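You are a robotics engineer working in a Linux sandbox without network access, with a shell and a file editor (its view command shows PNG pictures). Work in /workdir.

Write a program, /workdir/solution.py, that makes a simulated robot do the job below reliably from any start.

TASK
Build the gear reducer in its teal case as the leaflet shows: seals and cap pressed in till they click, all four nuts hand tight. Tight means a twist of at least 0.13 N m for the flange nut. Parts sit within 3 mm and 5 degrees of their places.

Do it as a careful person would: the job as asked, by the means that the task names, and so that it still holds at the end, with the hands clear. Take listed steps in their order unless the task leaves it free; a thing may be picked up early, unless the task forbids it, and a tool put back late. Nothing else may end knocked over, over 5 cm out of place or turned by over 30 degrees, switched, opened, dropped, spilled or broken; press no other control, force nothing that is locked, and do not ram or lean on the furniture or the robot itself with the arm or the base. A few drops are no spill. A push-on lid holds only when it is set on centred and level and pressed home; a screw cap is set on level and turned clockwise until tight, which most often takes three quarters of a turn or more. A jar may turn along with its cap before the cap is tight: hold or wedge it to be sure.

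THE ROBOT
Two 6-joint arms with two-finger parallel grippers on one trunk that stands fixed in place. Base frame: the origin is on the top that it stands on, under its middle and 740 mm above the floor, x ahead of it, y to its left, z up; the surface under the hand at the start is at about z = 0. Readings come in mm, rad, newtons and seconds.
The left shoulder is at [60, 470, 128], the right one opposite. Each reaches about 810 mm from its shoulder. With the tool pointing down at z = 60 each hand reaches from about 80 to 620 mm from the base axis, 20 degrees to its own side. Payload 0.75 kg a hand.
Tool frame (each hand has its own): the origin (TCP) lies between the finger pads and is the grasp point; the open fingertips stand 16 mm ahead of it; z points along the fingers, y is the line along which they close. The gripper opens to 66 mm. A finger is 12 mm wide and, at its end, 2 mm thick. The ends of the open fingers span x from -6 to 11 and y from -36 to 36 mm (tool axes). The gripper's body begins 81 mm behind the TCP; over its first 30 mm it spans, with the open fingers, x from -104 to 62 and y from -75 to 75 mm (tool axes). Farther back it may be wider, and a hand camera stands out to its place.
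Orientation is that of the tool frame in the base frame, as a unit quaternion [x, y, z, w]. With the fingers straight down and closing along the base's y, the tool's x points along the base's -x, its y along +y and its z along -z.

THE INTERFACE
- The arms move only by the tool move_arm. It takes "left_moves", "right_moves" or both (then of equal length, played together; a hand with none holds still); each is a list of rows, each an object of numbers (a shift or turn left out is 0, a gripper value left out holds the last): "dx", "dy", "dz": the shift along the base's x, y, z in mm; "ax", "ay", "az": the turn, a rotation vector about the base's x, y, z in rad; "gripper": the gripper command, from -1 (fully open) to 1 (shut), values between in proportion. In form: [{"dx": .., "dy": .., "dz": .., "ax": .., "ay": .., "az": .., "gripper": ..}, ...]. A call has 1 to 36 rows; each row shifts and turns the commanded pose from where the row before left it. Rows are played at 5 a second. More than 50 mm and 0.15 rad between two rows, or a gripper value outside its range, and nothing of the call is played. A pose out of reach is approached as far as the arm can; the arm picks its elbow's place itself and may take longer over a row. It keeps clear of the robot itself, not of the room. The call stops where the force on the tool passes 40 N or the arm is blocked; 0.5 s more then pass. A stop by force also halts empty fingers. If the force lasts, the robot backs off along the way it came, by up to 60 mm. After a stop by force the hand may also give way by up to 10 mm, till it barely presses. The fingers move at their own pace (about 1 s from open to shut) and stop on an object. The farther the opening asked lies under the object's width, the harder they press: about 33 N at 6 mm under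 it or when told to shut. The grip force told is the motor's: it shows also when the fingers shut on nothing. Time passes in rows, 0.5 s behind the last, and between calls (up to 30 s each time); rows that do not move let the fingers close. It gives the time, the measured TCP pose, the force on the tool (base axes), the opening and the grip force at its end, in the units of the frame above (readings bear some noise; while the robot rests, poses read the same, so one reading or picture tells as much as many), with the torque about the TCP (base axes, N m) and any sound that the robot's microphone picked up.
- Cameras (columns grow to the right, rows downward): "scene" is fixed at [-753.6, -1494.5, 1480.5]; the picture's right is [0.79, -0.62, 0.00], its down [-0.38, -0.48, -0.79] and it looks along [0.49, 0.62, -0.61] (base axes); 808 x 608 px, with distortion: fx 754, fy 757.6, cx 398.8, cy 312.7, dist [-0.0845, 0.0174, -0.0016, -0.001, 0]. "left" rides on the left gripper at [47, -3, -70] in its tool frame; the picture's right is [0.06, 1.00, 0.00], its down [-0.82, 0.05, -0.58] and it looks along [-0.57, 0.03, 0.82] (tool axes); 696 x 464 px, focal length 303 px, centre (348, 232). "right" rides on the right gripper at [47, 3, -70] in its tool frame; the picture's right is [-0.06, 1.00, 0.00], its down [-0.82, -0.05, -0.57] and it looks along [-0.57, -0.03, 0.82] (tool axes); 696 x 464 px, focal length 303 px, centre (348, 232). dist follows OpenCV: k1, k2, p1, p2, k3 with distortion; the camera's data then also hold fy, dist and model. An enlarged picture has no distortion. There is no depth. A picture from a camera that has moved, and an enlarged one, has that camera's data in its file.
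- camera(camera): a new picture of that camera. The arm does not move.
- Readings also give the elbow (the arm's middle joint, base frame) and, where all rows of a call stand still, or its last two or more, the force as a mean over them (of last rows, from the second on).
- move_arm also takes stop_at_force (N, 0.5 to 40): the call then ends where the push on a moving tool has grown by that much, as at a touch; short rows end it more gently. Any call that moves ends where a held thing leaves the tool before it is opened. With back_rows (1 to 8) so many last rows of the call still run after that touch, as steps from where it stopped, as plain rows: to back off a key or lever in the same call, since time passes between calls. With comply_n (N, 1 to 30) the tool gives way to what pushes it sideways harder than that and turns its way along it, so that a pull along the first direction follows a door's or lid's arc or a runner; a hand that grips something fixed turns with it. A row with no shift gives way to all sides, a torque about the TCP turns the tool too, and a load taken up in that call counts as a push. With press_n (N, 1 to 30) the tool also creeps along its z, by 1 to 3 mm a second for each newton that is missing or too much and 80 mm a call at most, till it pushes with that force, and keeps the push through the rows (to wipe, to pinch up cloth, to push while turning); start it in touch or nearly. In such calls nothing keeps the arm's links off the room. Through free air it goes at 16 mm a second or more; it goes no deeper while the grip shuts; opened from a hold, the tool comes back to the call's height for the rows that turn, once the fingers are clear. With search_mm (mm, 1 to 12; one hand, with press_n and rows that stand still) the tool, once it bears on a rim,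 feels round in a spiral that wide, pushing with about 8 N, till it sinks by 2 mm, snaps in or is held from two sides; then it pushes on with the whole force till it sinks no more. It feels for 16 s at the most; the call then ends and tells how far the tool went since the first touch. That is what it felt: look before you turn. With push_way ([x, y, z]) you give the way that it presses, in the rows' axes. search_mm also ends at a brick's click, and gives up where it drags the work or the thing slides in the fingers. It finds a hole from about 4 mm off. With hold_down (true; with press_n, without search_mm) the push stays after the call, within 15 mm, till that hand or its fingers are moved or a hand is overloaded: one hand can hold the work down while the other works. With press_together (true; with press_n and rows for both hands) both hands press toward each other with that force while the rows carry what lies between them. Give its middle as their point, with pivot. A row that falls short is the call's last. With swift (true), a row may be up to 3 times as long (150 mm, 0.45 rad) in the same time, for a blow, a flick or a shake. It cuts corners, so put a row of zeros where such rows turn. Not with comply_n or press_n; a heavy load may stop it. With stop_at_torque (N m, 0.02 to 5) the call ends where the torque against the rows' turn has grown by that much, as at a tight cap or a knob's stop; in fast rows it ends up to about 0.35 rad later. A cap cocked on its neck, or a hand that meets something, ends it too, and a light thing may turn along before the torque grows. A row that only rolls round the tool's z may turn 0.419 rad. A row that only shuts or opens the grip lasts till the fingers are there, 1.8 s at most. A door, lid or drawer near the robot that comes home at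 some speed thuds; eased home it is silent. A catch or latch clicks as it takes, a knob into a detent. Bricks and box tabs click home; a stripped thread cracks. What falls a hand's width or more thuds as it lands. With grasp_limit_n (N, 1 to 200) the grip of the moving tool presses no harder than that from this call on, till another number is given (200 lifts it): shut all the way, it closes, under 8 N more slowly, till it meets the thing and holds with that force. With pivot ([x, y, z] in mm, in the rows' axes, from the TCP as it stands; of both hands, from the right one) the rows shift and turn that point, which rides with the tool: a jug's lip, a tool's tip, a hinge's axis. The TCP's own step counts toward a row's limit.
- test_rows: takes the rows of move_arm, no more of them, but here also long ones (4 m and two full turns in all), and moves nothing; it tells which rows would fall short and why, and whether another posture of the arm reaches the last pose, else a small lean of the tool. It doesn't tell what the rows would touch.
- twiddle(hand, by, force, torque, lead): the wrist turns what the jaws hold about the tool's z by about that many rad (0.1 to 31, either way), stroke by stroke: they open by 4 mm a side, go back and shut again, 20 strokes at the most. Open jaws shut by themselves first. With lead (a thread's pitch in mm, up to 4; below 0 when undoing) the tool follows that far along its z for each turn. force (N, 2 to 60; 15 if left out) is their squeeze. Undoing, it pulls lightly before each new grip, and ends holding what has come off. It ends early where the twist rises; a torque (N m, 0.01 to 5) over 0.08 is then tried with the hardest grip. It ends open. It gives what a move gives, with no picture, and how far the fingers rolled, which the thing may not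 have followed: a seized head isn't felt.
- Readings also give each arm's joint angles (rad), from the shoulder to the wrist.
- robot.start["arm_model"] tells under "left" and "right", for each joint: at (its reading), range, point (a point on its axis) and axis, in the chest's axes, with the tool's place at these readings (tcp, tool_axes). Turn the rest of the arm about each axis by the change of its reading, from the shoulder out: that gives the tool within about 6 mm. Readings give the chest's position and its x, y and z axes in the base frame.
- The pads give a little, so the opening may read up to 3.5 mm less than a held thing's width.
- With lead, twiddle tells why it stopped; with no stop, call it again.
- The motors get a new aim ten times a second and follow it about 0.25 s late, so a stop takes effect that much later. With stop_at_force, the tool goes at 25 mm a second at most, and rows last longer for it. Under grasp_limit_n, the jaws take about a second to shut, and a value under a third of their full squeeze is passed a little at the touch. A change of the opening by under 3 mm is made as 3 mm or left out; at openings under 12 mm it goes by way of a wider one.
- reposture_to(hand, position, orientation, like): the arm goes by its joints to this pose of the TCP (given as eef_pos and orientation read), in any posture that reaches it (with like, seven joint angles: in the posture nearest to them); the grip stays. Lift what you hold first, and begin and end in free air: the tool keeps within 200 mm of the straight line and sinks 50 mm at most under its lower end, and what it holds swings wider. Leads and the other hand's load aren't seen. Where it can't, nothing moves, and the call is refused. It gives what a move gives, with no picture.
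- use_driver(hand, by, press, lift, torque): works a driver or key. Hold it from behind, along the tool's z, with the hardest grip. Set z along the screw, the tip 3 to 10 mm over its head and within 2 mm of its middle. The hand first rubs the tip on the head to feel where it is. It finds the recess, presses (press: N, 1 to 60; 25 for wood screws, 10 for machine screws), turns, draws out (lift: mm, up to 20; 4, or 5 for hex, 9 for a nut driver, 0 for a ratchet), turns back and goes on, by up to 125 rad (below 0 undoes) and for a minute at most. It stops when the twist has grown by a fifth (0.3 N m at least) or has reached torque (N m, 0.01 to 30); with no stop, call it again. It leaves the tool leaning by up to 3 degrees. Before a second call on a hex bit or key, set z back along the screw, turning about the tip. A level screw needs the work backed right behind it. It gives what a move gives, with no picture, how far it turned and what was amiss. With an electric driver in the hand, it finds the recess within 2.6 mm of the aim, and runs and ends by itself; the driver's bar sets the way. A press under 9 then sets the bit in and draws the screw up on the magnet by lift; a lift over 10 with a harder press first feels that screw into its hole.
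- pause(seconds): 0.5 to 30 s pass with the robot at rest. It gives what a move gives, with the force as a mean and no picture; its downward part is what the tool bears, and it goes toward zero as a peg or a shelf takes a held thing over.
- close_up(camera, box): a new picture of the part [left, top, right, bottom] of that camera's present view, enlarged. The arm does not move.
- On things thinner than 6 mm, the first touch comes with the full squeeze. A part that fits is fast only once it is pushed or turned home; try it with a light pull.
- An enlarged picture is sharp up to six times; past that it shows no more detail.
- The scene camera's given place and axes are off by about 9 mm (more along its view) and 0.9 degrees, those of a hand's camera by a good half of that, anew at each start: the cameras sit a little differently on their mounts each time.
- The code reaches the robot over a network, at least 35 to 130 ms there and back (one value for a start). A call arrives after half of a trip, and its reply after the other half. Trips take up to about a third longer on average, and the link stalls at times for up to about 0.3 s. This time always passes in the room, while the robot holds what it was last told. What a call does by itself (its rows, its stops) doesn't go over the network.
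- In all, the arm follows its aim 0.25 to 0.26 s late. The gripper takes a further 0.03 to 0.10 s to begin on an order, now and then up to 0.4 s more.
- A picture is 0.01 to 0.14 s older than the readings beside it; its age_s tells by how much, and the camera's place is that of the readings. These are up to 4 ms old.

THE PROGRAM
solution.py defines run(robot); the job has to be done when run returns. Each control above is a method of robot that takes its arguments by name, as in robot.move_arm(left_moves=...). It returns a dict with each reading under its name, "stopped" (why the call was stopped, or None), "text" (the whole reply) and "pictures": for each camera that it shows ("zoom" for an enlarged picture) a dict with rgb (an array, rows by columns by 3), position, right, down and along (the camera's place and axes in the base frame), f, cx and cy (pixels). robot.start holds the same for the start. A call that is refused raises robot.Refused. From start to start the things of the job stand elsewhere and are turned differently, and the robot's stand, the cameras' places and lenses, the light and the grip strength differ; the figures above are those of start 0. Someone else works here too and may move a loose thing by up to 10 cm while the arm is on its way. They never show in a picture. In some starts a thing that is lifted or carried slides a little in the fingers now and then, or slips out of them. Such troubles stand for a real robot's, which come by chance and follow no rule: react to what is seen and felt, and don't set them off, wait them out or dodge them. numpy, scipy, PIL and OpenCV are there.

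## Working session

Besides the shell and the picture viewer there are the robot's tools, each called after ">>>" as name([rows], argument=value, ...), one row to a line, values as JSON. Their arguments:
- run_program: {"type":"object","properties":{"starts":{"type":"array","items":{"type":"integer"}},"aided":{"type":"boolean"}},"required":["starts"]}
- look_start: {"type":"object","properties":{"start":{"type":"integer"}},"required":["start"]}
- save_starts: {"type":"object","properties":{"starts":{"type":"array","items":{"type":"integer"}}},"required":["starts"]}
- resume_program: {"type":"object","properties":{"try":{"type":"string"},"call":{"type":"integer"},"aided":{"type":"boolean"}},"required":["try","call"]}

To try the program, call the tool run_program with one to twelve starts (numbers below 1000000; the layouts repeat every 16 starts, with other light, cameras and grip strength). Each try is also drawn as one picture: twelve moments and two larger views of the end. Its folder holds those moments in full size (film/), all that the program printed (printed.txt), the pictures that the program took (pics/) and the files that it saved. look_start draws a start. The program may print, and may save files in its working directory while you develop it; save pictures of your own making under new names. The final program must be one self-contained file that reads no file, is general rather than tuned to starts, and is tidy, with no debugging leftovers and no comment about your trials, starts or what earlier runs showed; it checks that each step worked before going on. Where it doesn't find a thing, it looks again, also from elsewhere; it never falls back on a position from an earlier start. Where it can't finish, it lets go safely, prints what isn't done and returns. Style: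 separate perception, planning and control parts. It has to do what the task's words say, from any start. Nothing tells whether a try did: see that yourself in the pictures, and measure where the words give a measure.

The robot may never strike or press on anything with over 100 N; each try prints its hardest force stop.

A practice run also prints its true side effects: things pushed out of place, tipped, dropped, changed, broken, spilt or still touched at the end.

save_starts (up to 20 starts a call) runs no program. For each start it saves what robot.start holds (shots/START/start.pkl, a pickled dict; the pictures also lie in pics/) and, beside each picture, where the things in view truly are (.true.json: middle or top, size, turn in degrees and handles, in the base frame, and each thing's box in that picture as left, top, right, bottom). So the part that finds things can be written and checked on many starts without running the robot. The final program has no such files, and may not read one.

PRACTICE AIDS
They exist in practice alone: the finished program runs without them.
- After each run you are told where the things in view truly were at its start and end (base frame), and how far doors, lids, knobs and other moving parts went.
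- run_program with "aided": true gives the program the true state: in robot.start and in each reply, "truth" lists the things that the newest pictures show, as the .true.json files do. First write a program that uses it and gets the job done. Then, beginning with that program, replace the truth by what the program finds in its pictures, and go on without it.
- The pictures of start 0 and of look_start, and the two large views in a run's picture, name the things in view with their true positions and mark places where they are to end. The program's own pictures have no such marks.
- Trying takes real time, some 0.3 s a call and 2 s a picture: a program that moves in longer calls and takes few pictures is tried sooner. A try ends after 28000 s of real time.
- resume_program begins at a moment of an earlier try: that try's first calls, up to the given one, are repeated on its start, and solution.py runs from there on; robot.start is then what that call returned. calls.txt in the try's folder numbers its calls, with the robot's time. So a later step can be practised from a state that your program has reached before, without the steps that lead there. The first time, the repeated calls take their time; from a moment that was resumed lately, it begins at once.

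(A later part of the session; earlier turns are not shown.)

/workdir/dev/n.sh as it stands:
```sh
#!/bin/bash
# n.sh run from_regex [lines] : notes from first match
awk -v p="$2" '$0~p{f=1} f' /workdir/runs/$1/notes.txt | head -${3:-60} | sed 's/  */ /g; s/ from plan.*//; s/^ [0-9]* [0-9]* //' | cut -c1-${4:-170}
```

>>> run_program(starts=[53,54,38,55,57,58,59,60,61,67], aided=true)

```text
start 53: the program ran to its end; ended at 846 s after 623 calls; force stops 0; side effects: none; picture: runs/050_start53/film.png
truly, at the start (base frame, mm): small ball bearing middle [185.0, 124.0, 6.0], turned -140.0 degrees; small ball bearing middle [342.0, -331.0, 6.0], turned 61.0 degrees; large ball bearing middle [128.0, -32.0, 6.0], turned -26.0 degrees; small ball bearing middle [373.0, -261.0, 6.0], turned 59.0 degrees; small ball bearing middle [385.0, -431.0, 6.0], turned -101.0 degrees; large ball bearing middle [75.0, -295.0, 6.0], turned 103.0 degrees; hollow output shaft middle [178.0, -179.0, 44.0], turned -14.0 degrees; input pinion shaft middle [498.0, -226.0, 52.0], turned -35.0 degrees; layshaft gear middle [565.0, -369.0, 34.0], turned -169.0 degrees; bronze output wheel middle [91.0, 248.0, 13.0], turned 86.0 degrees; spacer sleeve middle [250.0, 167.0, 8.0], turned 62.0 degrees; green gasket middle [255.0, 394.0, 11.0], turned -90.0 degrees; gear case cover middle [425.0, 301.0, 12.0], turned -90.0 degrees; small oil seal middle [300.0, -238.0, 4.0], turned -160.0 degrees; blind cap middle [95.0, -125.0, 4.0], turned 90.0 degrees; flange nut middle [474.0, 8.0, 6.0], turned 86.0 degrees
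truly, at the end (base frame, mm): large ball bearing middle [360.0, -20.0, 82.0], turned 82.0 degrees; hollow output shaft middle [360.0, -20.0, 62.0], turned -23.0 degrees; input pinion shaft middle [360.0, 86.0, 70.0], turned -7.0 degrees; green gasket middle [360.0, 26.0, 69.0], turned -90.0 degrees; gear case cover middle [360.0, 26.0, 81.0], turned -90.0 degrees; small oil seal middle [360.0, 86.0, 91.0], turned -142.0 degrees; blind cap middle [360.0, 38.0, 91.0], turned 131.0 degrees; large oil seal middle [360.0, -20.0, 92.0], turned -175.0 degrees; flange nut middle [474.0, 8.0, 6.0], turned 86.0 degrees; flange nut middle [198.0, 7.0, 6.0], turned 107.0 degrees; flange nut middle [260.0, -84.0, 6.0], turned -68.0 degrees; flange nut middle [299.0, -151.0, 6.0], turned 32.0 degrees; torch middle [620.0, 470.0, 22.0], turned -65.0 degrees
Stopped: dev stop nut 1

start 54: the program ran to its end; ended at 1046 s after 744 calls; force stops 0; side effects: none; picture: runs/050_start54/film.png
truly, at the start (base frame, mm): small ball bearing middle [231.0, -432.0, 6.0], turned 165.0 degrees; small ball bearing middle [85.0, -23.0, 6.0], turned -80.0 degrees; large ball bearing middle [220.0, -240.0, 6.0], turned -91.0 degrees; small ball bearing middle [254.0, -308.0, 6.0], turned 39.0 degrees; small ball bearing middle [191.0, -172.0, 6.0], turned 1.0 degrees; large ball bearing middle [376.0, -420.0, 6.0], turned 9.0 degrees; hollow output shaft middle [460.0, -75.0, 44.0], turned 2.0 degrees; input pinion shaft middle [581.0, -266.0, 15.0], turned -90.0 degrees; layshaft gear middle [540.0, -376.0, 34.0], turned -27.0 degrees; bronze output wheel middle [133.0, 160.0, 13.0], turned 5.0 degrees; spacer sleeve middle [225.0, -90.0, 8.0], turned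 165.0 degrees; green gasket middle [255.0, 344.0, 11.0], turned -90.0 degrees; gear case cover middle [462.0, 338.0, 12.0], turned -87.0 degrees; small oil seal middle [161.0, -96.0, 4.0], turned 143.0 degrees; blind cap middle [323.0, -336.0, 4.0], turned 108.0 degrees; large oil seal middle [318.0, -221.0, 4.0], turned -38.0 degrees
truly, at the end (base frame, mm): small ball bearing middle [360.0, -12.0, 81.0], turned 64.0 degrees; large ball bearing middle [360.0, -70.0, 82.0], turned 53.0 degrees; hollow output shaft middle [360.0, -70.0, 62.0], turned 41.0 degrees; input pinion shaft middle [360.0, 36.0, 70.0], turned -2.0 degrees; layshaft gear middle [360.0, -12.0, 52.0], turned 23.0 degrees; green gasket middle [360.0, -24.0, 69.0], turned -90.0 degrees; gear case cover middle [360.0, -24.0, 81.0], turned -90.0 degrees; small oil seal middle [360.0, 36.0, 91.0], turned 161.0 degrees; blind cap middle [360.0, -12.0, 91.0], turned 138.0 degrees; large oil seal middle [360.0, -70.0, 92.0], turned -31.0 degrees; flange nut middle [236.0, 60.0, 6.0], turned -109.0 degrees; flange nut middle [115.0, 75.0, 6.0], turned -116.0 degrees; flange nut middle [169.0, 75.0, 6.0], turned 114.0 degrees; flange nut middle [311.0, 171.0, 6.0], turned 103.0 degrees; torch middle [620.0, 420.0, 22.0], turned -65.0 degrees
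cover: the left hand has lost its part
Stopped: dev stop nut 1

start 38: the program ran to its end; ended at 916 s after 659 calls; force stops 0; side effects: none; picture: runs/050_start38/film.png
truly, at the start (base frame, mm): small ball bearing middle [230.0, -432.0, 6.0], turned 165.0 degrees; small ball bearing middle [85.0, -23.0, 6.0], turned -80.0 degrees; small ball bearing middle [254.0, -308.0, 6.0], turned 39.0 degrees; small ball bearing middle [191.0, -172.0, 6.0], turned 1.0 degrees; large ball bearing middle [376.0, -420.0, 6.0], turned 9.0 degrees; hollow output shaft middle [460.0, -75.0, 44.0], turned 2.0 degrees; input pinion shaft middle [581.0, -266.0, 15.0], turned -90.0 degrees; layshaft gear middle [540.0, -376.0, 34.0], turned -27.0 degrees; bronze output wheel middle [133.0, 160.0, 13.0], turned 5.0 degrees; spacer sleeve middle [225.0, -90.0, 8.0], turned 165.0 degrees; green gasket middle [255.0, 344.0, 11.0], turned -90.0 degrees; gear case cover middle [462.0, 338.0, 12.0], turned -87.0 degrees; small oil seal middle [161.0, -96.0, 4.0], turned 143.0 degrees; blind cap middle [323.0, -336.0, 4.0], turned 108.0 degrees; large oil seal middle [318.0, -221.0, 4.0], turned -38.0 degrees; flange nut middle [236.0, 60.0, 6.0], turned -109.0 degrees
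truly, at the end (base frame, mm): large ball bearing middle [360.0, -70.0, 82.0], turned -93.0 degrees; small ball bearing middle [360.0, -12.0, 81.0], turned -7.0 degrees; hollow output shaft middle [360.0, -70.0, 62.0], turned 41.0 degrees; input pinion shaft middle [360.0, 36.0, 70.0], turned -21.0 degrees; layshaft gear middle [360.0, -12.0, 52.0], turned 19.0 degrees; green gasket middle [360.0, -24.0, 69.0], turned -90.0 degrees; gear case cover middle [360.0, -24.0, 81.0], turned -90.0 degrees; small oil seal middle [361.0, 36.0, 91.0], turned 163.0 degrees; blind cap middle [360.0, -12.0, 91.0], turned 139.0 degrees; large oil seal middle [360.0, -70.0, 92.0], turned -26.0 degrees; flange nut middle [236.0, 60.0, 6.0], turned -109.0 degrees; flange nut middle [115.0, 75.0, 6.0], turned -116.0 degrees; flange nut middle [169.0, 75.0, 6.0], turned 114.0 degrees; flange nut middle [311.0, 171.0, 6.0], turned 103.0 degrees; torch middle [620.0, 420.0, 22.0], turned -65.0 degrees
layshaft's bearing in the case: the small bearing is not where it was
Stopped: dev stop nut 1

start 55: the program ran to its end; ended at 911 s after 703 calls; force stops 0; side effects: none; picture: runs/050_start55/film.png
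truly, at the start (base frame, mm): small ball bearing middle [285.0, -423.0, 6.0], turned 26.0 degrees; small ball bearing middle [65.0, -294.0, 6.0], turned -18.0 degrees; large ball bearing middle [339.0, -259.0, 6.0], turned 11.0 degrees; small ball bearing middle [406.0, -204.0, 6.0], turned -97.0 degrees; small ball bearing middle [82.0, -151.0, 6.0], turned 148.0 degrees; large ball bearing middle [232.0, -156.0, 6.0], turned 159.0 degrees; hollow output shaft middle [280.0, -55.0, 44.0], turned 128.0 degrees; input pinion shaft middle [342.0, -349.0, 52.0], turned 108.0 degrees; layshaft gear middle [434.0, -327.0, 34.0], turned -142.0 degrees; bronze output wheel middle [306.0, 166.0, 13.0], turned -85.0 degrees; spacer sleeve middle [519.0, 58.0, 8.0], turned 85.0 degrees; green gasket middle [305.0, 344.0, 11.0], turned -90.0 degrees; gear case cover middle [475.0, 251.0, 12.0], turned -90.0 degrees; small oil seal middle [259.0, -279.0, 4.0], turned -72.0 degrees; blind cap middle [274.0, -349.0, 4.0], turned 28.0 degrees; large oil seal middle [559.0, -457.0, 4.0], turned -83.0 degrees
truly, at the end (base frame, mm): small ball bearing middle [410.0, -12.0, 81.0], turned -85.0 degrees; large ball bearing middle [410.0, -69.0, 82.0], turned 149.0 degrees; hollow output shaft middle [410.0, -70.0, 62.0], turned 117.0 degrees; input pinion shaft middle [410.0, 37.0, 70.0], turned 157.0 degrees; layshaft gear middle [410.0, -12.0, 52.0], turned -96.0 degrees; green gasket middle [410.0, -24.0, 69.0], turned -90.0 degrees; gear case cover middle [410.0, -23.0, 81.0], turned -90.0 degrees; small oil seal middle [410.0, 37.0, 91.0], turned -52.0 degrees; blind cap middle [410.0, -11.0, 91.0], turned 51.0 degrees; large oil seal middle [410.0, -69.0, 92.0], turned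 -34.0 degrees; flange nut middle [149.0, -221.0, 6.0], turned 123.0 degrees; flange nut middle [246.0, 60.0, 6.0], turned 119.0 degrees; flange nut middle [129.0, -67.0, 6.0], turned 53.0 degrees; flange nut middle [216.0, 173.0, 6.0], turned -22.0 degrees; torch middle [670.0, 420.0, 22.0], turned -65.0 degrees
Stopped: dev stop nut 1

start 57: the program ran to its end; ended at 1158 s after 726 calls; force stops 0; side effects: none; picture: runs/050_start57/film.png
truly, at the start (base frame, mm): small ball bearing middle [261.0, -149.0, 6.0], turned -80.0 degrees; small ball bearing middle [242.0, -261.0, 6.0], turned -97.0 degrees; large ball bearing middle [368.0, -389.0, 6.0], turned -123.0 degrees; small ball bearing middle [232.0, -29.0, 6.0], turned -4.0 degrees; small ball bearing middle [586.0, -246.0, 6.0], turned 68.0 degrees; large ball bearing middle [149.0, -312.0, 6.0], turned -144.0 degrees; hollow output shaft middle [188.0, -171.0, 44.0], turned 94.0 degrees; input pinion shaft middle [83.0, -139.0, 52.0], turned 153.0 degrees; layshaft gear middle [574.0, -376.0, 34.0], turned 11.0 degrees; bronze output wheel middle [221.0, 192.0, 13.0], turned -102.0 degrees; spacer sleeve middle [228.0, 101.0, 8.0], turned -2.0 degrees; green gasket middle [255.0, 394.0, 11.0], turned -90.0 degrees; gear case cover middle [425.0, 301.0, 12.0], turned -90.0 degrees; small oil seal middle [100.0, -57.0, 4.0], turned 158.0 degrees; blind cap middle [334.0, -174.0, 4.0], turned -160.0 degrees; large oil seal middle [214.0, -407.0, 4.0], turned 90.0 degrees
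truly, at the end (base frame, mm): small ball bearing middle [360.0, 86.0, 23.0], turned 32.0 degrees; small ball bearing middle [242.0, -261.0, 6.0], turned -97.0 degrees; large ball bearing middle [368.0, -389.0, 6.0], turned -123.0 degrees; small ball bearing middle [360.0, 38.0, 23.0], turned 8.0 degrees; small ball bearing middle [586.0, -246.0, 6.0], turned 68.0 degrees; hollow output shaft middle [360.0, -20.0, 62.0], turned 84.0 degrees; input pinion shaft middle [83.0, -139.0, 52.0], turned 153.0 degrees; layshaft gear middle [510.0, -255.0, 27.0], turned 31.0 degrees; bronze output wheel middle [360.0, -20.0, 45.0], turned 84.0 degrees; spacer sleeve middle [360.0, -20.0, 66.0], turned 7.0 degrees; green gasket middle [255.0, 394.0, 11.0], turned -90.0 degrees; gear case cover middle [425.0, 301.0, 12.0], turned -90.0 degrees; small oil seal middle [100.0, -57.0, 4.0], turned 158.0 degrees; blind cap middle [334.0, -174.0, 4.0], turned -160.0 degrees; large oil seal middle [214.0, -407.0, 4.0], turned 90.0 degrees; flange nut middle [198.0, 22.0, 6.0], turned 51.0 degrees
layshaft's bearing in the case: the small bearing is not where it was
layshaft: the right hand has lost its part
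layshaft: no layshaft is within reach
layshaft: no layshaft is within reach
layshaft: no layshaft is within reach
layshaft: no layshaft is within reach
layshaft: no layshaft is within reach
layshaft: no layshaft is within reach
layshaft: no layshaft is within reach
Stopped: the layshaft could not be fitted layshaft

start 58: the program ran to its end; ended at 1023 s after 762 calls; force stops 0; side effects: none; picture: runs/050_start58/film.png
truly, at the start (base frame, mm): small ball bearing middle [302.0, -362.0, 6.0], turned -40.0 degrees; small ball bearing middle [174.0, 53.0, 6.0], turned -71.0 degrees; large ball bearing middle [376.0, -296.0, 6.0], turned 154.0 degrees; small ball bearing middle [470.0, 136.0, 6.0], turned 164.0 degrees; small ball bearing middle [81.0, -101.0, 6.0], turned -52.0 degrees; large ball bearing middle [470.0, -79.0, 6.0], turned -20.0 degrees; hollow output shaft middle [555.0, -256.0, 44.0], turned -179.0 degrees; input pinion shaft middle [218.0, -83.0, 52.0], turned 158.0 degrees; layshaft gear middle [506.0, -370.0, 34.0], turned -10.0 degrees; bronze output wheel middle [127.0, 208.0, 13.0], turned 16.0 degrees; spacer sleeve middle [274.0, 250.0, 8.0], turned 170.0 degrees; green gasket middle [255.0, 394.0, 11.0], turned -90.0 degrees; gear case cover middle [425.0, 301.0, 12.0], turned -90.0 degrees; small oil seal middle [173.0, -161.0, 4.0], turned -116.0 degrees; blind cap middle [323.0, -149.0, 4.0], turned -161.0 degrees; large oil seal middle [89.0, -292.0, 4.0], turned -65.0 degrees
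truly, at the end (base frame, mm): large ball bearing middle [360.0, -20.0, 82.0], turned -116.0 degrees; hollow output shaft middle [360.0, -20.0, 62.0], turned -138.0 degrees; input pinion shaft middle [360.0, 86.0, 70.0], turned -173.0 degrees; green gasket middle [360.0, 25.0, 69.0], turned -90.0 degrees; gear case cover middle [360.0, 26.0, 81.0], turned -90.0 degrees; small oil seal middle [360.0, 86.0, 91.0], turned -83.0 degrees; blind cap middle [360.0, 38.0, 91.0], turned -151.0 degrees; large oil seal middle [360.0, -20.0, 92.0], turned -84.0 degrees; flange nut middle [281.0, 173.0, 6.0], turned 164.0 degrees; flange nut middle [248.0, 50.0, 6.0], turned 1.0 degrees; flange nut middle [142.0, -101.0, 6.0], turned -159.0 degrees; flange nut middle [164.0, -5.0, 6.0], turned 6.0 degrees; torch middle [620.0, 470.0, 22.0], turned -65.0 degrees
large bearing in the case: the large bearing is not where it was
Stopped: dev stop nut 1

start 59: the program ran to its end; ended at 937 s after 712 calls; force stops 0; side effects: none; picture: runs/050_start59/film.png
truly, at the start (base frame, mm): small ball bearing middle [251.0, 49.0, 6.0], turned -124.0 degrees; small ball bearing middle [314.0, -217.0, 6.0], turned -145.0 degrees; large ball bearing middle [346.0, -329.0, 6.0], turned 149.0 degrees; small ball bearing middle [271.0, -133.0, 6.0], turned 121.0 degrees; small ball bearing middle [93.0, -255.0, 6.0], turned -54.0 degrees; large ball bearing middle [215.0, -393.0, 6.0], turned -60.0 degrees; hollow output shaft middle [637.0, -304.0, 44.0], turned -59.0 degrees; input pinion shaft middle [420.0, -249.0, 52.0], turned -61.0 degrees; layshaft gear middle [437.0, -439.0, 34.0], turned 15.0 degrees; bronze output wheel middle [270.0, 166.0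, 13.0], turned -89.0 degrees; spacer sleeve middle [107.0, 10.0, 8.0], turned 160.0 degrees; green gasket middle [305.0, 344.0, 11.0], turned -90.0 degrees; gear case cover middle [475.0, 251.0, 12.0], turned -90.0 degrees; small oil seal middle [123.0, -114.0, 4.0], turned 109.0 degrees; blind cap middle [155.0, -185.0, 4.0], turned -114.0 degrees; large oil seal middle [167.0, -296.0, 4.0], turned -67.0 degrees
truly, at the end (base frame, mm): large ball bearing middle [410.0, -70.0, 82.0], turned 169.0 degrees; small ball bearing middle [410.0, -12.0, 81.0], turned 113.0 degrees; hollow output shaft middle [410.0, -70.0, 62.0], turned -38.0 degrees; input pinion shaft middle [410.0, 36.0, 70.0], turned -22.0 degrees; layshaft gear middle [410.0, -12.0, 52.0], turned 83.0 degrees; green gasket middle [410.0, -24.0, 69.0], turned -90.0 degrees; gear case cover middle [410.0, -24.0, 81.0], turned -90.0 degrees; small oil seal middle [411.0, 36.0, 91.0], turned 140.0 degrees; blind cap middle [410.0, -12.0, 91.0], turned -132.0 degrees; large oil seal middle [410.0, -70.0, 92.0], turned -76.0 degrees; flange nut middle [229.0, -74.0, 6.0], turned -113.0 degrees; flange nut middle [171.0, 22.0, 6.0], turned -7.0 degrees; flange nut middle [221.0, -8.0, 6.0], turned 36.0 degrees; flange nut middle [524.0, -37.0, 6.0], turned -14.0 degrees; torch middle [670.0, 420.0, 22.0], turned -65.0 degrees
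Stopped: dev stop nut 1

start 60: the program ran to its end; ended at 904 s after 646 calls; force stops 0; side effects: none; picture: runs/050_start60/film.png
truly, at the start (base frame, mm): small ball bearing middle [352.0, -295.0, 6.0], turned 10.0 degrees; small ball bearing middle [417.0, -485.0, 6.0], turned -38.0 degrees; large ball bearing middle [161.0, -320.0, 6.0], turned -104.0 degrees; small ball bearing middle [228.0, -110.0, 6.0], turned 89.0 degrees; small ball bearing middle [231.0, -461.0, 6.0], turned 71.0 degrees; large ball bearing middle [411.0, -208.0, 6.0], turned -164.0 degrees; hollow output shaft middle [515.0, -158.0, 44.0], turned 22.0 degrees; input pinion shaft middle [635.0, -330.0, 52.0], turned -12.0 degrees; layshaft gear middle [500.0, -368.0, 38.0], turned -90.0 degrees; bronze output wheel middle [317.0, 172.0, 13.0], turned -88.0 degrees; spacer sleeve middle [131.0, 46.0, 8.0], turned -96.0 degrees; green gasket middle [305.0, 344.0, 11.0], turned -90.0 degrees; gear case cover middle [475.0, 251.0, 12.0], turned -90.0 degrees; small oil seal middle [272.0, -370.0, 4.0], turned 37.0 degrees; blind cap middle [425.0, -362.0, 4.0], turned -90.0 degrees; large oil seal middle [345.0, -411.0, 4.0], turned -175.0 degrees
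truly, at the end (base frame, mm): small ball bearing middle [410.0, -12.0, 81.0], turned 7.0 degrees; large ball bearing middle [410.0, -70.0, 82.0], turned -153.0 degrees; hollow output shaft middle [410.0, -70.0, 62.0], turned 42.0 degrees; input pinion shaft middle [410.0, 36.0, 70.0], turned 27.0 degrees; layshaft gear middle [410.0, -12.0, 52.0], turned -44.0 degrees; green gasket middle [410.0, -24.0, 69.0], turned -90.0 degrees; gear case cover middle [410.0, -24.0, 81.0], turned -90.0 degrees; small oil seal middle [411.0, 36.0, 91.0], turned 66.0 degrees; blind cap middle [410.0, -12.0, 91.0], turned -59.0 degrees; large oil seal middle [410.0, -70.0, 92.0], turned -135.0 degrees; flange nut middle [231.0, 59.0, 6.0], turned -5.0 degrees; flange nut middle [276.0, -103.0, 6.0], turned 99.0 degrees; flange nut middle [269.0, -275.0, 6.0], turned -162.0 degrees; flange nut middle [220.0, -177.0, 6.0], turned -14.0 degrees; torch middle [670.0, 420.0, 22.0], turned -65.0 degrees
Stopped: dev stop nut 1

start 61: the program ran to its end; ended at 1344 s after 965 calls; force stops 0; side effects: none; picture: runs/050_start61/film.png
truly, at the start (base frame, mm): small ball bearing middle [92.0, -56.0, 6.0], turned -115.0 degrees; small ball bearing middle [181.0, -78.0, 6.0], turned 28.0 degrees; large ball bearing middle [188.0, -251.0, 6.0], turned -34.0 degrees; small ball bearing middle [469.0, -103.0, 6.0], turned -37.0 degrees; small ball bearing middle [245.0, -77.0, 6.0], turned 126.0 degrees; large ball bearing middle [433.0, -464.0, 6.0], turned 66.0 degrees; hollow output shaft middle [459.0, 80.0, 44.0], turned -26.0 degrees; input pinion shaft middle [183.0, -404.0, 52.0], turned 129.0 degrees; layshaft gear middle [328.0, -421.0, 34.0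], turned 115.0 degrees; bronze output wheel middle [117.0, 108.0, 13.0], turned -28.0 degrees; spacer sleeve middle [231.0, 141.0, 8.0], turned -77.0 degrees; green gasket middle [255.0, 344.0, 11.0], turned -90.0 degrees; gear case cover middle [425.0, 251.0, 12.0], turned -90.0 degrees; small oil seal middle [392.0, -257.0, 4.0], turned -152.0 degrees; blind cap middle [319.0, -302.0, 4.0], turned 150.0 degrees; large oil seal middle [577.0, -324.0, 4.0], turned -17.0 degrees
truly, at the end (base frame, mm): large ball bearing middle [360.0, -70.0, 82.0], turned -44.0 degrees; small ball bearing middle [360.0, -12.0, 81.0], turned 167.0 degrees; hollow output shaft middle [360.0, -70.0, 62.0], turned -36.0 degrees; input pinion shaft middle [360.0, 36.0, 70.0], turned -71.0 degrees; layshaft gear middle [360.0, -12.0, 52.0], turned 167.0 degrees; green gasket middle [360.0, -24.0, 69.0], turned -90.0 degrees; gear case cover middle [360.0, -24.0, 81.0], turned -90.0 degrees; small oil seal middle [360.0, 37.0, 91.0], turned -101.0 degrees; blind cap middle [360.0, -11.0, 91.0], turned -179.0 degrees; large oil seal middle [360.0, -69.0, 92.0], turned 25.0 degrees; flange nut middle [322.0, -195.0, 6.0], turned 30.0 degrees; flange nut middle [168.0, 1.0, 6.0], turned -99.0 degrees; flange nut middle [233.0, 47.0, 6.0], turned 28.0 degrees; torch middle [620.0, 420.0, 22.0], turned -65.0 degrees
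input pinion: the input pinion is not where it was
input pinion: the input pinion does not enter its place
input pinion: the input pinion is not where it was
input pinion: the right hand has lost its part
large seal: the large seal is not where it was
Stopped: dev stop nut 1

start 67: the program ran to its end; ended at 1069 s after 770 calls; force stops 0; side effects: red gasket broken; picture: runs/050_start67/film.png
truly, at the start (base frame, mm): small ball bearing middle [328.0, -431.0, 6.0], turned 147.0 degrees; small ball bearing middle [115.0, -114.0, 6.0], turned -51.0 degrees; large ball bearing middle [47.0, -289.0, 6.0], turned 162.0 degrees; small ball bearing middle [517.0, 3.0, 6.0], turned 107.0 degrees; small ball bearing middle [341.0, -357.0, 6.0], turned 142.0 degrees; large ball bearing middle [221.0, -136.0, 6.0], turned -152.0 degrees; hollow output shaft middle [313.0, -121.0, 44.0], turned -134.0 degrees; input pinion shaft middle [250.0, -347.0, 52.0], turned -72.0 degrees; layshaft gear middle [564.0, -378.0, 27.0], turned -90.0 degrees; bronze output wheel middle [173.0, 72.0, 13.0], turned -171.0 degrees; spacer sleeve middle [406.0, -180.0, 8.0], turned 13.0 degrees; green gasket middle [305.0, 344.0, 11.0], turned -90.0 degrees; gear case cover middle [475.0, 251.0, 12.0], turned -90.0 degrees; small oil seal middle [287.0, -207.0, 4.0], turned -83.0 degrees; blind cap middle [507.0, -468.0, 4.0], turned 171.0 degrees; large oil seal middle [409.0, -448.0, 4.0], turned 58.0 degrees
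truly, at the end (base frame, mm): small ball bearing middle [410.0, -12.0, 81.0], turned -173.0 degrees; large ball bearing middle [410.0, -70.0, 82.0], turned 124.0 degrees; hollow output shaft middle [410.0, -70.0, 62.0], turned -136.0 degrees; input pinion shaft middle [410.0, 36.0, 70.0], turned -48.0 degrees; layshaft gear middle [410.0, -12.0, 52.0], turned -65.0 degrees; green gasket middle [410.0, -24.0, 69.0], turned -90.0 degrees; gear case cover middle [410.0, -24.0, 81.0], turned -90.0 degrees; small oil seal middle [410.0, 36.0, 91.0], turned -73.0 degrees; blind cap middle [410.0, -12.0, 91.0], turned -139.0 degrees; large oil seal middle [410.0, -70.0, 92.0], turned 105.0 degrees; flange nut middle [67.0, 166.0, 6.0], turned 111.0 degrees; flange nut middle [254.0, 204.0, 6.0], turned -22.0 degrees; flange nut middle [177.0, 236.0, 6.0], turned -38.0 degrees; flange nut middle [452.0, -236.0, 6.0], turned 106.0 degrees; torch middle [670.0, 420.0, 22.0], turned -65.0 degrees
wheel: the right hand has lost its part
layshaft's bearing in the cover: the right hand has lost its part
Stopped: dev stop nut 1
```

```bash
cd /workdir; for s in 57 67 54; do echo == $s; grep -h -B5 -A5 "left the tool" runs/050_start$s/notes.txt | sed 's/  */ /g' | cut -c1-210; done; grep "STOCK" runs/050_start57/notes.txt | tail -1 | grep -o "('layshaft[^)]*)"
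```

```text
== 57
1209 507 c342 p136 sight layshaft 0.66 [-0.35 -1.38 -1.36 -0.07 -0.03 -0. ]
1211 509 c345 p137 sight layshaft 0.67 [ 0.1 -0.09 -0.46 -0.07 -0. -0.06]
1213 515 c349 p137 at grasp [-1.16 1.15 0.5 0.12 -0.25 -0.13]
1214 516 c350 p137 gripped 19.4 20
1216 518 c352 p138 in hand 0.71 130 [-0.02 -0.68 0.25 0.5 -0.12 -0.25] [-0.7 -1.03 0.65 0.89 0.18 -0.42]
1219 523 c353 p138 >> stopped in row 18 (right hand): the held thing left the tool; the commanded pose is now the measured one heard: thud
1220 525 c355 p138 TROUBLE Missing('the right hand has lost its part')
1336 554 c395 p164 STOCK [('cover', [424.0, 314.0, -1.0], [0.99, 0.86]), ('gasket', [255.0, 406.0, 10.0], [1.0, 0.95]), ('cap', [333.0, -172.0, 0.0], [0.99, 0.78]), ('large bearing', [366.0, -387.0, -0.0], [0.9
1348 588 c398 p165 case seen 0.56 654 [ 0.16 -0.15 0.7 -0.02 -0.06 -0.02]
1354 588 c399 p166 INSPECT layshaft 0.23 71 [-7.38 -2.6 9.27 -2.6 -1.71 4. ]
1354 588 c399 p166 TRUTH 
== 67
1023 294 c212 p89 sight wheel 0.73 [ 0.32 -0.6 0.97 -0.15 0.05 -0.59]
1026 297 c215 p90 sight wheel 0.76 [ 0.31 -0.08 -0.33 -0.17 0.01 -0.01]
1030 304 c220 p90 at grasp [ 0.93 -0.96 -2.78 -0.2 -0.31 0.05]
1031 306 c221 p90 gripped 38.6 38.4
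1036 307 c223 p91 in hand 0.81 227 [-0.38 0.19 0.52 0.16 0.22 0.19] [ 0.26 0.26 -1.56 -0.11 0.27 0.23]
1037 309 c224 p91 >> stopped in row 4 (right hand): the held thing left the tool; the commanded pose is now the measured one 
1039 312 c226 p91 TROUBLE Missing('the right hand has lost its part')
1208 344 c266 p117 STOCK [('cover', [472.0, 263.0, -0.0], [0.99, 0.89]), ('gasket', [302.0, 356.0, 11.0], [1.0, 0.96]), ('wheel', [177.0, 68.0, 2.0], [0.9, 0.65]), ('cap', [508.0, -467.0, 0.0], [0.99, 0.72]), (
1220 379 c269 p118 key 0.075 267.2
1223 382 c271 p119 key 0.092 79.4
1225 386 c273 p120 key 0.068 156.9
--
1519 707 c501 p192 sight small bearing 0.85 [ 0.01 1.77 0.6 0.02 -0.03 -0. ]
1521 710 c504 p193 sight small bearing 0.83 [-0.1 -0.02 0.68 0.01 -0.01 0. ]
1522 713 c506 p193 at grasp [-0.64 0.16 0.91 0.24 -0.26 0.08]
1523 714 c507 p193 gripped 33.4 35.0
1524 716 c509 p194 in hand 0.81 105 [-0.51 -0.12 -0.29 0.03 -0.4 0. ] [-1.28 -0.12 0.23 0.13 -0.22 0.07]
1526 719 c510 p194 >> stopped in row 11 (right hand): the held thing left the tool; the commanded pose is now the measured one heard: thud
1528 722 c512 p194 TROUBLE Missing('the right hand has lost its part')
1566 754 c552 p220 STOCK [('cap', [509.0, -466.0, -0.0], [1.0, 0.74]), ('small bearing', [366.0, -281.0, -0.0], [0.99, 0.9]), ('small bearing', [516.0, 2.0, -1.0], [0.77, 0.85]), ('large seal', [410.0, -446.0, 
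1572 754 c552 p220 PLAN small bearing [ 365.58 -281.2 -0.44] right 0.0 [ 8. 0. 30. 50.] 35 True
1579 771 c556 p221 sight small bearing 0.93 [-0.21 -0.37 0.88 0.07 -0.04 -0. ]
1581 774 c559 p222 sight small bearing 0.87 [-0.04 -0.25 0.32 0.06 -0.04 -0. ]
== 54
 567 125 c90 p46 at grasp [-0.4 -1.83 -0.9 -0.22 0.05 0.18]
 568 126 c91 p46 gripped 11.5 12.47718275575613
 571 128 c93 p47 in hand 0.87 81 [-0.21 -0.13 0.22 0.29 -0.39 -0.02] [-0.44 -0.13 -0.36 0.3 -0.29 0.1 ]
 575 132 c95 p48 in hand 0.75 70 [-0.27 -0.07 0.08 0.05 -0.76 -0.02] [-0.71 -0.21 -0.28 0.34 -1.05 0.08]
 576 132 c96 p49 case seen 0.62 150 [-0.31 -0.24 0.42 0.02 0.01 -0.08]
 577 134 c97 p49 >> stopped in row 5 (right hand): the held thing left the tool; the commanded pose is now the measured one 
 583 142 c102 p50 case seen 0.77 459 [-0.1 -0.1 0.22 0.08 -0.14 0.06]
 587 142 c103 p51 INSPECT large bearing 0.75 113 [-0.3 0.42 0.13 0.97 2.15 0. ]
 587 142 c103 p51 TRUTH large ball bearing [ -4. -63.] t0 y-161.0 z[17.0, 29.0]
 587 142 c103 p51 CHECKPOINT layshaft's bearing in the case 103
 604 142 c103 p51 PLAN small bearing [ 238.07 -429.48 -1.38] right 0.0 [ 0. 0. 10. 0.] 37 True
--
1222 608 c398 p137 PLAN cover [461.17 355.4 -1.17] left 0.0 [ 4. 0. -90. -90.] 35 True
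1225 613 c401 p138 sight cover 0.72 [-0.58 0.72 -2.41 -0.37 -0.01 -0.04]
1227 616 c404 p139 sight cover 0.77 [ 0.1 0.24 0.04 -0.12 -0.05 -0.03]
1229 619 c406 p139 at grasp [ 2.24 -0.49 0.83 -0.07 -0.16 -0.14]
1230 621 c407 p139 gripped 45.8 45.6
1231 622 c408 p139 >> stopped in row 6 (left hand): the held thing left the tool; the commanded pose is now the measured one 
1233 627 c410 p139 TROUBLE Missing('the left hand has lost its part')
1272 658 c450 p165 STOCK [('cover', [462.0, 358.0, -1.0], [0.94, 0.88]), ('cap', [330.0, -332.0, 0.0], [1.0, 0.87]), ('large bearing', [385.0, -417.0, -0.0], [0.98, 0.97]), ('small bearing', [260.0, -305.0, -1.
1272 658 c450 p165 PLAN cover [461.68 357.63 -1.23] left 0.0 [ 4. 0. -90. -90.] 35 True
1279 675 c454 p166 sight cover 0.73 [-0.23 1.03 -2.15 -0.42 -0.03 -0.08]
1281 678 c457 p167 sight cover 0.75 [ 0.07 0.09 -0.27 -0.1 -0.06 -0.05]
```

```bash
cd /workdir; dev/n.sh 050_start61 "CHECKPOINT input pinion" 230 170 | grep -v "   go\| go \|case seen" | awk '!/in hand/ || ++n%4==1' | cut -c1-150
```

```text
1194 458 c326 p119 CHECKPOINT input pinion 326
1194 458 c326 p119 PLAN input pinion [ 172.68 -403.76 -0.19] right 0.0 [-24. 0. 40. 290.] 26 True
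1199 467 c329 p120 sight input pinion 0.46 [-1.46 -1.55 -0.38 -0.09 0.14 3.33]
1201 470 c332 p121 sight input pinion 0.45 [-0.38 -0.25 -0.12 -0.07 0.1 0.05]
1201 470 c332 p121 TROUBLE Missing('the input pinion is not where it was')
1252 504 c372 p147 STOCK [('cover', [421.0, 258.0, -0.0], [0.97, 0.81]), ('gasket', [253.0, 353.0, 10.0], [1.0, 0.95]), ('cap', [309.0, -305.0, -0.0],
1252 504 c372 p147 PLAN input pinion [ 174.16 -405.3 -0.19] right 0.0 [-20. 0. 40. 190.] 27 True
1260 522 c376 p148 sight input pinion 0.79 [-3.32 -0.33 -1.15 0.17 -0.02 -0.28]
1262 525 c379 p149 sight input pinion 0.86 [-0.16 0.05 -0.31 0.03 -0. 0.12]
1264 530 c381 p149 at grasp [-2.11 -0.12 0.34 0.04 0.2 -0.02]
1265 531 c382 p149 gripped 13.8 14.5
1267 533 c384 p150 in hand 0.79 56 [-0.47 -1.06 0.02 0.44 -0.34 0.33] [-2.3 -1.11 -0.61 0.39 -0.4 0.54]
1279 547 c393 p154 low 12.5 [0. 0.] [-0.07 -0.56 13.39 -0.25 0.12 0.15] [ 2. 1.3 -1.1] -0.3
1280 548 c394 p154 low 6.5 [0. 0.] [ 1.99 1.18 10.79 -0. -0.34 0.3 ] [1.8 4.1 9.1] 9.9
1289 556 c400 p155 low 12.5 [0. 0.] [-2.12 0.08 12.64 0.14 -0.04 0.74] [ 1.8 6.5 -0.7] -0.3
1294 562 c404 p155 low 6.5 [0. 0.] [-1.22 4.33 10.52 1.67 -0.74 0.77] [0.7 4.6 5.4] 5.8
1297 565 c406 p156 in hand 0.4 68 [ 6.67 2.64 0.93 -0.05 3.9 -0.52] [24.64 2.16 10.27 1. 10.46 -1.31]
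1299 566 c407 p156 low 20.0 [0. 0.] [ 0.61 1.31 19.74 0.12 0.17 -0.3 ] [-3.6 -6.4 -3.9] -3.5
1300 568 c408 p156 low 12.5 [0. 0.] [ 0.82 -0.54 5.14 -0.54 0.66 -0.18] [2.7 4.6 4.5] 4.9
1301 570 c409 p156 low 6.5 [0. 0.] [ 3.51 1.04 4.77 0.09 0.28 -0.22] [3.7 6.3 8. ] 8.4
1307 577 c414 p156 low 0.0 [0. 0.] [ 8.02 3.01 4.6 2.25 -1.47 -0.02] [ 2.9 5.3 10.5] 10.9
1312 582 c417 p157 low 12.5 [0.5 0. ] [ 3.34 -2.04 13.69 0.21 -0.23 -0.12] [5.6 6.9 0.7] 1.1
1314 585 c419 p157 low 6.5 [0.5 0. ] [ 1.28 -0.53 14.19 0.91 -0.48 -0.26] [4.5 4.5 6.2] 6.6
1318 589 c422 p158 low 20.0 [-0.44 0.41] [-0.75 -0.2 14.23 -0.58 0.47 0.09] [-2. -6.6 -3.7] -3.3
1319 591 c423 p158 low 12.5 [-0.44 0.41] [ 3.85 0.35 13.05 -0.18 -0.3 -0.1 ] [2.6 0.1 7.6] 8.0
1325 598 c429 p160 low 12.5 [ 0.06 -0.7 ] [-6.6 -0.03 17.11 1.69 -0.38 1.3 ] [2.1 3.9 5.3] 5.5
1327 600 c431 p161 in hand 0.39 57 [-0.01 1.1 -0.3 -0.35 0.1 -1.54] [10.16 2.35 12.36 -1.14 -5.38 -2.71]
1329 603 c432 p161 low 12.5 [0.49 0.63] [ 0.7 1.23 13.31 0.1 0.02 0.08] [-1.9 -5.4 -2.9] -2.7
1330 604 c433 p161 low 6.5 [0.49 0.63] [ 1.81 1.29 7.94 0.24 -0.24 0.13] [-0.8 1.9 6.2] 6.4
1334 608 c436 p162 low 12.5 [-0.89 -0.16] [ 5.27 -1.73 14.96 -0.31 -0.41 -0.28] [3. 2.6 6.7] 6.9
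1341 618 c443 p163 low 12.5 [ 0.84 -0.54] [ 3.04 3.51 15.92 1.69 -0.93 0.9 ] [1.4 3.6 3.9] 4.1
1349 628 c450 p164 low 12.5 [-0.29 1.06] [ 1.9 4.85 15.75 1.33 -0.89 0.9 ] [-0.3 -6.5 6.6] 6.8
1351 630 c452 p165 in hand 0.31 39 [-25.85 2.46 -11.44 -0.17 -16.3 -0.18] [-21.28 11.19 1.05 -1.42 -26.76 -2.99]
1353 633 c453 p165 low 12.5 [-0.55 -1.07] [ 1.76 0.21 15.48 0.41 -0.65 0.56] [0.6 2.9 7.6] 7.8
1358 637 c457 p167 low 12.5 [1.22 0.45] [ 4.76 0.96 15.29 -0.53 -0.47 0.25] [1.8 4.6 8.8] 9.0
1365 647 c464 p168 low 12.5 [-1.29 0.53] [ 1.43 4.66 16.11 1.73 -1.03 0.84] [ 0.4 -5.9 8.1] 8.3
1372 654 c469 p169 low 12.5 [ 0.64 -1.36] [ 1.72 0.63 15.11 0.79 -0.36 0.74] [-0.3 1. 7.1] 7.3
1374 656 c471 p170 in hand 0.26 36 [36.25 -6.35 6.3 -0.03 22.93 -0.45] [31.76 8.28 15.09 -2.96 7.33 -3.27]
1376 658 c472 p170 low 12.5 [0.48 1.53] [ 3.06 3.6 15.09 0.69 -0.56 0.63] [2.1 1.3 8.1] 8.3
1380 662 c475 p171 low 12.5 [-1.47 -0.85] [ 0.27 0.61 15.7 0.23 -0.25 0.17] [1. 1.6 6.2] 6.4
1389 672 c482 p172 low 12.5 [ 1.76 -0.39] [ 2.75 2.07 16.06 1.33 -0.73 0.48] [0.6 3.4 3.2] 3.4
1397 678 c487 p174 low 12.5 [-1.09 1.55] [ 0.78 4.06 15.6 0.51 -0.84 0.25] [1.2 1.6 6.8] 7.0
1400 681 c489 p175 in hand 0.2 29 [-10.39 -6.29 -6.24 0.72 -5.68 1.16] [-14.87 8.35 2.55 -1.22 -21.28 -2.42]
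1410 694 c495 p177 low 0.0 [0. 0.] [ 0.57 0.9 -0.33 0.27 -0.27 0.24] [ 0.9 -0.6 -0.7] -0.1
1411 697 c497 p177 TROUBLE Trouble('the input pinion does not enter its place')
1412 697 c497 p177 PLAN input pinion [ 170.68 -405.58 -1.65] right 0.0 [-24. 0. 50. 290.] 26 True
1414 700 c500 p178 sight input pinion 0.15 [ 11.78 -2.76 -0.04 -0.05 0.08 -13.43]
1414 700 c500 p178 TROUBLE Missing('the input pinion is not where it was')
1491 734 c540 p204 STOCK [('cover', [421.0, 258.0, -1.0], [0.99, 0.77]), ('gasket', [252.0, 353.0, 11.0], [1.0, 0.96]), ('cap', [308.0, -306.0, -1.0],
1491 734 c540 p204 PLAN input pinion [ 193.01 -409.17 -0.53] right 0.0 [-12. 0. 10. 200.] 29 True
1504 769 c544 p205 sight input pinion 0.75 [-1.2 -2.12 -0.69 0.07 -0.01 -0.15]
1507 772 c547 p206 sight input pinion 0.75 [-0.11 0.09 -0.42 0.03 -0.01 0.09]
1509 776 c549 p206 at grasp [-0.03 -0.33 -0.5 -0.21 0.28 0.44]
1509 777 c550 p206 gripped 13.8 14.5
1514 783 c553 p207 >> stopped in row 15 (right hand): the held thing left the tool; the commanded pose is now the measured one heard: thud
1515 786 c555 p207 TROUBLE Missing('the right hand has lost its part')
1598 819 c595 p233 STOCK [('cover', [423.0, 259.0, -1.0], [0.98, 0.82]), ('gasket', [253.0, 353.0, 10.0], [1.0, 0.91]), ('cap', [309.0, -306.0, -0.0],
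1641 819 c595 p233 PLAN input pinion [ 222.09 -214.45 21.91] left 0.0 [ -55. 0. -177.36 70. ] 11 True
1654 855 c598 p234 sight input pinion 0.7 [-0.09 -2.37 0.9 -9.78 8.14 -1.55]
1657 858 c601 p235 sight input pinion 0.75 [-0.03 -0.45 -0.09 0.45 -0.36 0.12]
1660 865 c605 p235 at grasp [-0.17 -0.29 -1.23 -0.01 -0.15 0.08]
1660 866 c606 p235 gripped 13.8 14.5
1662 868 c608 p236 in hand 0.68 53 [-0.46 0.42 0.36 -0.24 -0.46 -0.52] [-0.85 0.51 -0.44 -0.22 -0.17 -0.63]
1672 881 c617 p240 low 12.5 [0. 0.] [ 0.07 0.9 11.93 0.21 0.17 0.06] [-3.5 1.9 -1.3] -1.4
1675 884 c619 p240 low 6.5 [0. 0.] [ 0.79 -1.41 7.66 -0.46 -0.54 0.55] [ 2.9 -1.7 -0.1] -0.2
1678 887 c621 p240 low 0.0 [0. 0.] [ 1.13 -1.13 -0.26 -0.28 -0.22 0.21] [ 2.2 -0.4 2.5] 2.4
1678 887 c621 p240 ENTERED 0
1685 897 c627 p242 INSPECT input pinion 0.77 142 [ 0.31 -0.2 0.1 -0.09 -0.25 -8.51]
1685 897 c627 p242 TRUTH input pinion shaft [ 6. 52.] t0 y-70.0 z[18.0, 122.0]
1685 897 c627 p242 CHECKPOINT gasket 627
1685 897 c627 p242 PLAN gasket [253.07 352.59 10.29] left 0 [ 12. 0. -82.75 -82.75] 20 True
1689 902 c630 p243 sight gasket 0.91 [-0.87 -1.26 -1.87 -0.15 -0.19 0.09]
1690 904 c633 p244 sight gasket 0.91 [-0.27 0.44 -0.16 -0.17 -0.14 0.04]
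1692 908 c635 p244 at grasp [-0.76 0.29 -0.49 -0.03 -0.09 -0.26]
1693 910 c637 p244 pinch 0.3 7.7 0.0
1695 912 c639 p244 pinch 0.3 7.7 0.4
1696 914 c641 p244 pinch 0.3 7.4 1.0
1697 916 c643 p244 pinch 0.3 7.4 1.6
1697 916 c643 p244 gripped 7.4 7.5
1706 925 c647 p246 in hand 0.48 59 [ 0.27 -0.02 0.25 -0.22 0.11 0.02] [-0.1 0.01 2.56 -3.89 -0.87 1.12]
1715 932 c655 p250 centre 0 0.9266052133399806 40.665528090062
1718 936 c658 p251 centre 1 2.9043289372102166 34.85048087628027
1722 940 c661 p252 in hand 0.56 65 [ 0.14 0.26 0.23 -0.06 0.03 -0.06] [-0.62 -0.03 0.9 -2.79 -1.82 0.83]
1722 940 c661 p252 centre 2 1.0078996691233775 40.21853918506156
1725 943 c664 p253 centre 3 2.3389210776821674 33.22682404943083
1728 946 c667 p254 centre 4 0.7524845509249376 31.47830569808137
1732 953 c673 p256 INSPECT gasket 0.81 193 [ 0.34 0.09 0.09 -0.21 -0.21 0.13]
1732 953 c673 p256 TRUTH green gasket [ 6. -8.] t0 y-90.0 z[68.0, 70.0]
1732 953 c673 p256 CHECKPOINT cover 673
1732 953 c673 p256 PLAN cover [422.92 258.92 -1.29] left 0.0 [ 4. 0. -90. -90.] 35 True
1735 957 c676 p257 sight cover 0.72 [-1.84 -0.9 -0.57 -0.29 -0.08 0.21]
1736 960 c679 p258 sight cover 0.72 [-0.16 -0.32 -0.11 -0.11 -0.07 -0.01]
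1738 963 c681 p258 at grasp [-0.5 -0.44 -0.42 -0.21 0.02 0.2 ]
1739 965 c682 p258 gripped 45.8 45.6
1747 972 c686 p260 in hand 0.66 151 [ 0.36 0.02 0.08 -0.05 0.04 0.01] [ 0.15 -0.58 -1.17 0.04 -0.43 -0.34]
1754 978 c692 p263 low 30.0 [0. 0.] [-0.89 0.6 30.34 -0.08 0.11 -0.08] [ 5.1 -8.4 -1.7] 0.4
1757 983 c695 p263 low 9.5 [0. 0.] [-0.91 0.32 10.52 -0.89 -0.23 -0.07] [ 4.8 -8.1 -3.4] -1.3
1762 987 c698 p263 low 2.0 [0. 0.] [-1.16 0.09 0.96 -1.12 -0.48 -0.04] [ 6. -10.7 -3.1] -1.0
1762 987 c698 p263 ENTERED 0
1768 993 c704 p265 INSPECT cover 0.66 247 [ 0.14 0.37 0.07 -0.4 0.03 0.07]
1768 993 c704 p265 TRUTH gear case cover [ 6. -7.] t0 y-90.0 z[70.0, 93.0]
1768 993 c704 p265 CHECKPOINT large bearing in the cover 704
1768 993 c704 p265 PLAN large bearing [ 178.63 -252.05 -0.94] right 0.0 [ 0. 0. 60. 50.] 40 True
1773 1003 c708 p266 sight large bearing 0.87 [-0.34 -0.25 -0.05 0.04 -0. -0. ]
1774 1005 c711 p267 sight large bearing 0.85 [-0.2 -0.42 -0.28 0. 0.02 0. ]
1776 1008 c713 p267 at grasp [ 1.96 -0.14 0.59 -0. -0.44 -0.32]
1777 1010 c714 p267 gripped 46.1 47.0
1784 1018 c721 p271 in hand 0.8 109 [ 0.21 0.12 0.01 -0.07 -0.3 0.02] [ 1.02 0.09 0.69 -0.51 -0.63 -0.25]
1788 1023 c725 p272 low 27.0 [0. 0.] [ 0.02 0.23 27.68 0.24 -0.34 0.29] [-2.8 -4.2 -1.5] -1.7
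1791 1024 c726 p272 low 12.7 [0. 0.] [ 0.19 0.63 13.8 0.4 -0.39 0.25] [0.5 0.8 0.6] 0.4
1791 1024 c726 p272 ENTERED 0
1795 1030 c732 p274 INSPECT large bearing 0.77 99 [-0. 0.54 0.81 -0.58 0.39 -0. ]
1795 1030 c732 p274 TRUTH large ball bearing [ 6. -54.] t0 y-44.0 z[76.0, 88.0]; large ball bearing [ 6. -54.] t0 y55.0 z[17.0, 29.0]
1795 1030 c732 p274 CHECKPOINT layshaft's bearing in the cover 732
1797 1030 c732 p274 PLAN small bearing [238.38 -79.95 -1.34] right 0.0 [ 8. 0. 20. 60.] 36 True
1800 1036 c735 p275 sight small bearing 0.93 [ 0.01 0.4 0.11 0.03 -0.03 -0. ]
1802 1038 c738 p276 sight small bearing 0.9 [-0.16 -0.22 0.42 0.03 -0.04 -0. ]
1803 1042 c740 p276 at grasp [-0.44 0.19 0.61 0.2 0.2 -0.14]
1804 1043 c741 p276 gripped 33.6 35.0
1817 1055 c752 p281 low 13.5 [0. 0.] [-0.22 -0.34 14.17 0.03 -0.23 0.14] [1.2 2.2 2.7] 1.6
1817 1055 c752 p281 ENTERED 0
1823 1060 c758 p283 INSPECT small bearing 0.83 118 [ 0.91 0.56 6.4 -9.96 -8.14 -0.03]
1823 1060 c758 p283 TRUTH small ball bearing [ 6. 52.] t0 y-93.0 z[17.0, 28.0]; small ball bearing [6. 4.] t0 y-41.0 z[17.0, 28.0]; small ball bearing
1831 1069 c763 p284 touched right 22 [-0.84 0.74 10.47 1.07 -0.86 0.02] [3.7 4.8 5.2]
1836 1071 c764 p284 bear 6.16 [2.6 3.8 1.6] [354.04 -13.86 105.33]
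1839 1072 c765 p284 bear 14.84 [0.7 1.4 8.1] [353.73 -13.97 102.77]
1846 1074 c766 p284 bear 18.97 [-0.2 -0.1 10.2] [353.71 -13.87 102.69]
1852 1076 c767 p284 bear 21.97 [ 0.6 0.5 12.3] [353.69 -13.96 102.79]
1858 1077 c768 p284 bear 24.97 [ 0.9 -0.8 14.2] [353.59 -13.96 102.73]
1866 1084 c774 p286 INSPECT small bearing 0.78 117 [ 0.56 1.15 -0.89 1.33 -0.15 0. ]
```

```bash
cd /workdir; rm -f pics/a.png; python dev/show.py 050_start61 120,121,150,153,155,156,157,158,161,165,170,178 4 0.6; dev/n.sh 050_start61 "c384 p150" 22 170
```

```text
12
1267 533 c384 p150 in hand 0.79 56 [-0.47 -1.06 0.02 0.44 -0.34 0.33] [-2.3 -1.11 -0.61 0.39 -0.4 0.54]
1272 540 c386 p151 in hand 0.44 39 [ 4.74 1.99 3.71 -0.83 1.95 -0.97] [ 2.44 0.89 3.1 -0.44 1.55 -0.43]
1273 540 c387 p152 case seen 0.61 548 [ 1.5 0.18 0.82 -0.03 -0.07 0.07]
1274 542 c388 p152 go 32.0 [0. 0.] [-3.39 -2.44 23.62 -0.98 0.37 0.3 ] [ 3.9 9.1 -0.8]
1275 542 c389 p153 in hand 0.43 55 [ 9.75 1.55 3.95 0.15 4.36 -0.5 ] [12.19 2.44 7.05 -0.3 5.91 -0.91]
1276 542 c390 p154 case seen 0.55 487 [ 0.97 0.15 0.91 -0.01 -0.09 0.03]
1277 544 c391 p154 go 25.0 [0. 0.] [ 1.64 1.49 27.87 0.56 -0.52 -0.39] [-3.2 -6.5 -3.9]
1278 545 c392 p154 go 20.0 [0. 0.] [-1. -1.57 15.19 -0.38 0.35 0.13] [ 0.3 3.1 -0.9]
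1279 547 c393 p154 low 12.5 [0. 0.] [-0.07 -0.56 13.39 -0.25 0.12 0.15] [ 2. 1.3 -1.1] -0.3
1280 548 c394 p154 low 6.5 [0. 0.] [ 1.99 1.18 10.79 -0. -0.34 0.3 ] [1.8 4.1 9.1] 9.9
1282 550 c395 p154 go 20.0 [0. 0.] [-0.33 0.1 20.2 -0.35 -0.2 -0.49] [ 2.6 7.5 -0.4]
1283 550 c396 p155 in hand 0.41 62 [ 5.79 -2.91 2.29 1.35 0.64 0.08] [17.98 -0.47 9.34 1.04 6.56 -0.76]
1289 556 c400 p155 low 12.5 [0. 0.] [-2.12 0.08 12.64 0.14 -0.04 0.74] [ 1.8 6.5 -0.7] -0.3
1294 562 c404 p155 low 6.5 [0. 0.] [-1.22 4.33 10.52 1.67 -0.74 0.77] [0.7 4.6 5.4] 5.8
1296 565 c405 p155 go 20.0 [0. 0.] [ 0.43 0.58 23.75 0.22 -0.29 0.48] [-2.2 -6.1 -3.7]
1297 565 c406 p156 in hand 0.4 68 [ 6.67 2.64 0.93 -0.05 3.9 -0.52] [24.64 2.16 10.27 1. 10.46 -1.31]
1299 566 c407 p156 low 20.0 [0. 0.] [ 0.61 1.31 19.74 0.12 0.17 -0.3 ] [-3.6 -6.4 -3.9] -3.5
1300 568 c408 p156 low 12.5 [0. 0.] [ 0.82 -0.54 5.14 -0.54 0.66 -0.18] [2.7 4.6 4.5] 4.9
1301 570 c409 p156 low 6.5 [0. 0.] [ 3.51 1.04 4.77 0.09 0.28 -0.22] [3.7 6.3 8. ] 8.4
1307 577 c414 p156 low 0.0 [0. 0.] [ 8.02 3.01 4.6 2.25 -1.47 -0.02] [ 2.9 5.3 10.5] 10.9
1310 580 c415 p156 go 20.0 [0.5 0. ] [ 4.22 0.95 18.24 0.56 -0.12 -0. ] [-2.1 -7.1 -5. ]
1311 580 c416 p157 in hand 0.45 77 [ 4.31 2.53 1.83 -1.3 0.49 0.23] [28.95 4.69 12.1 -0.32 10.93 -1.21]
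```

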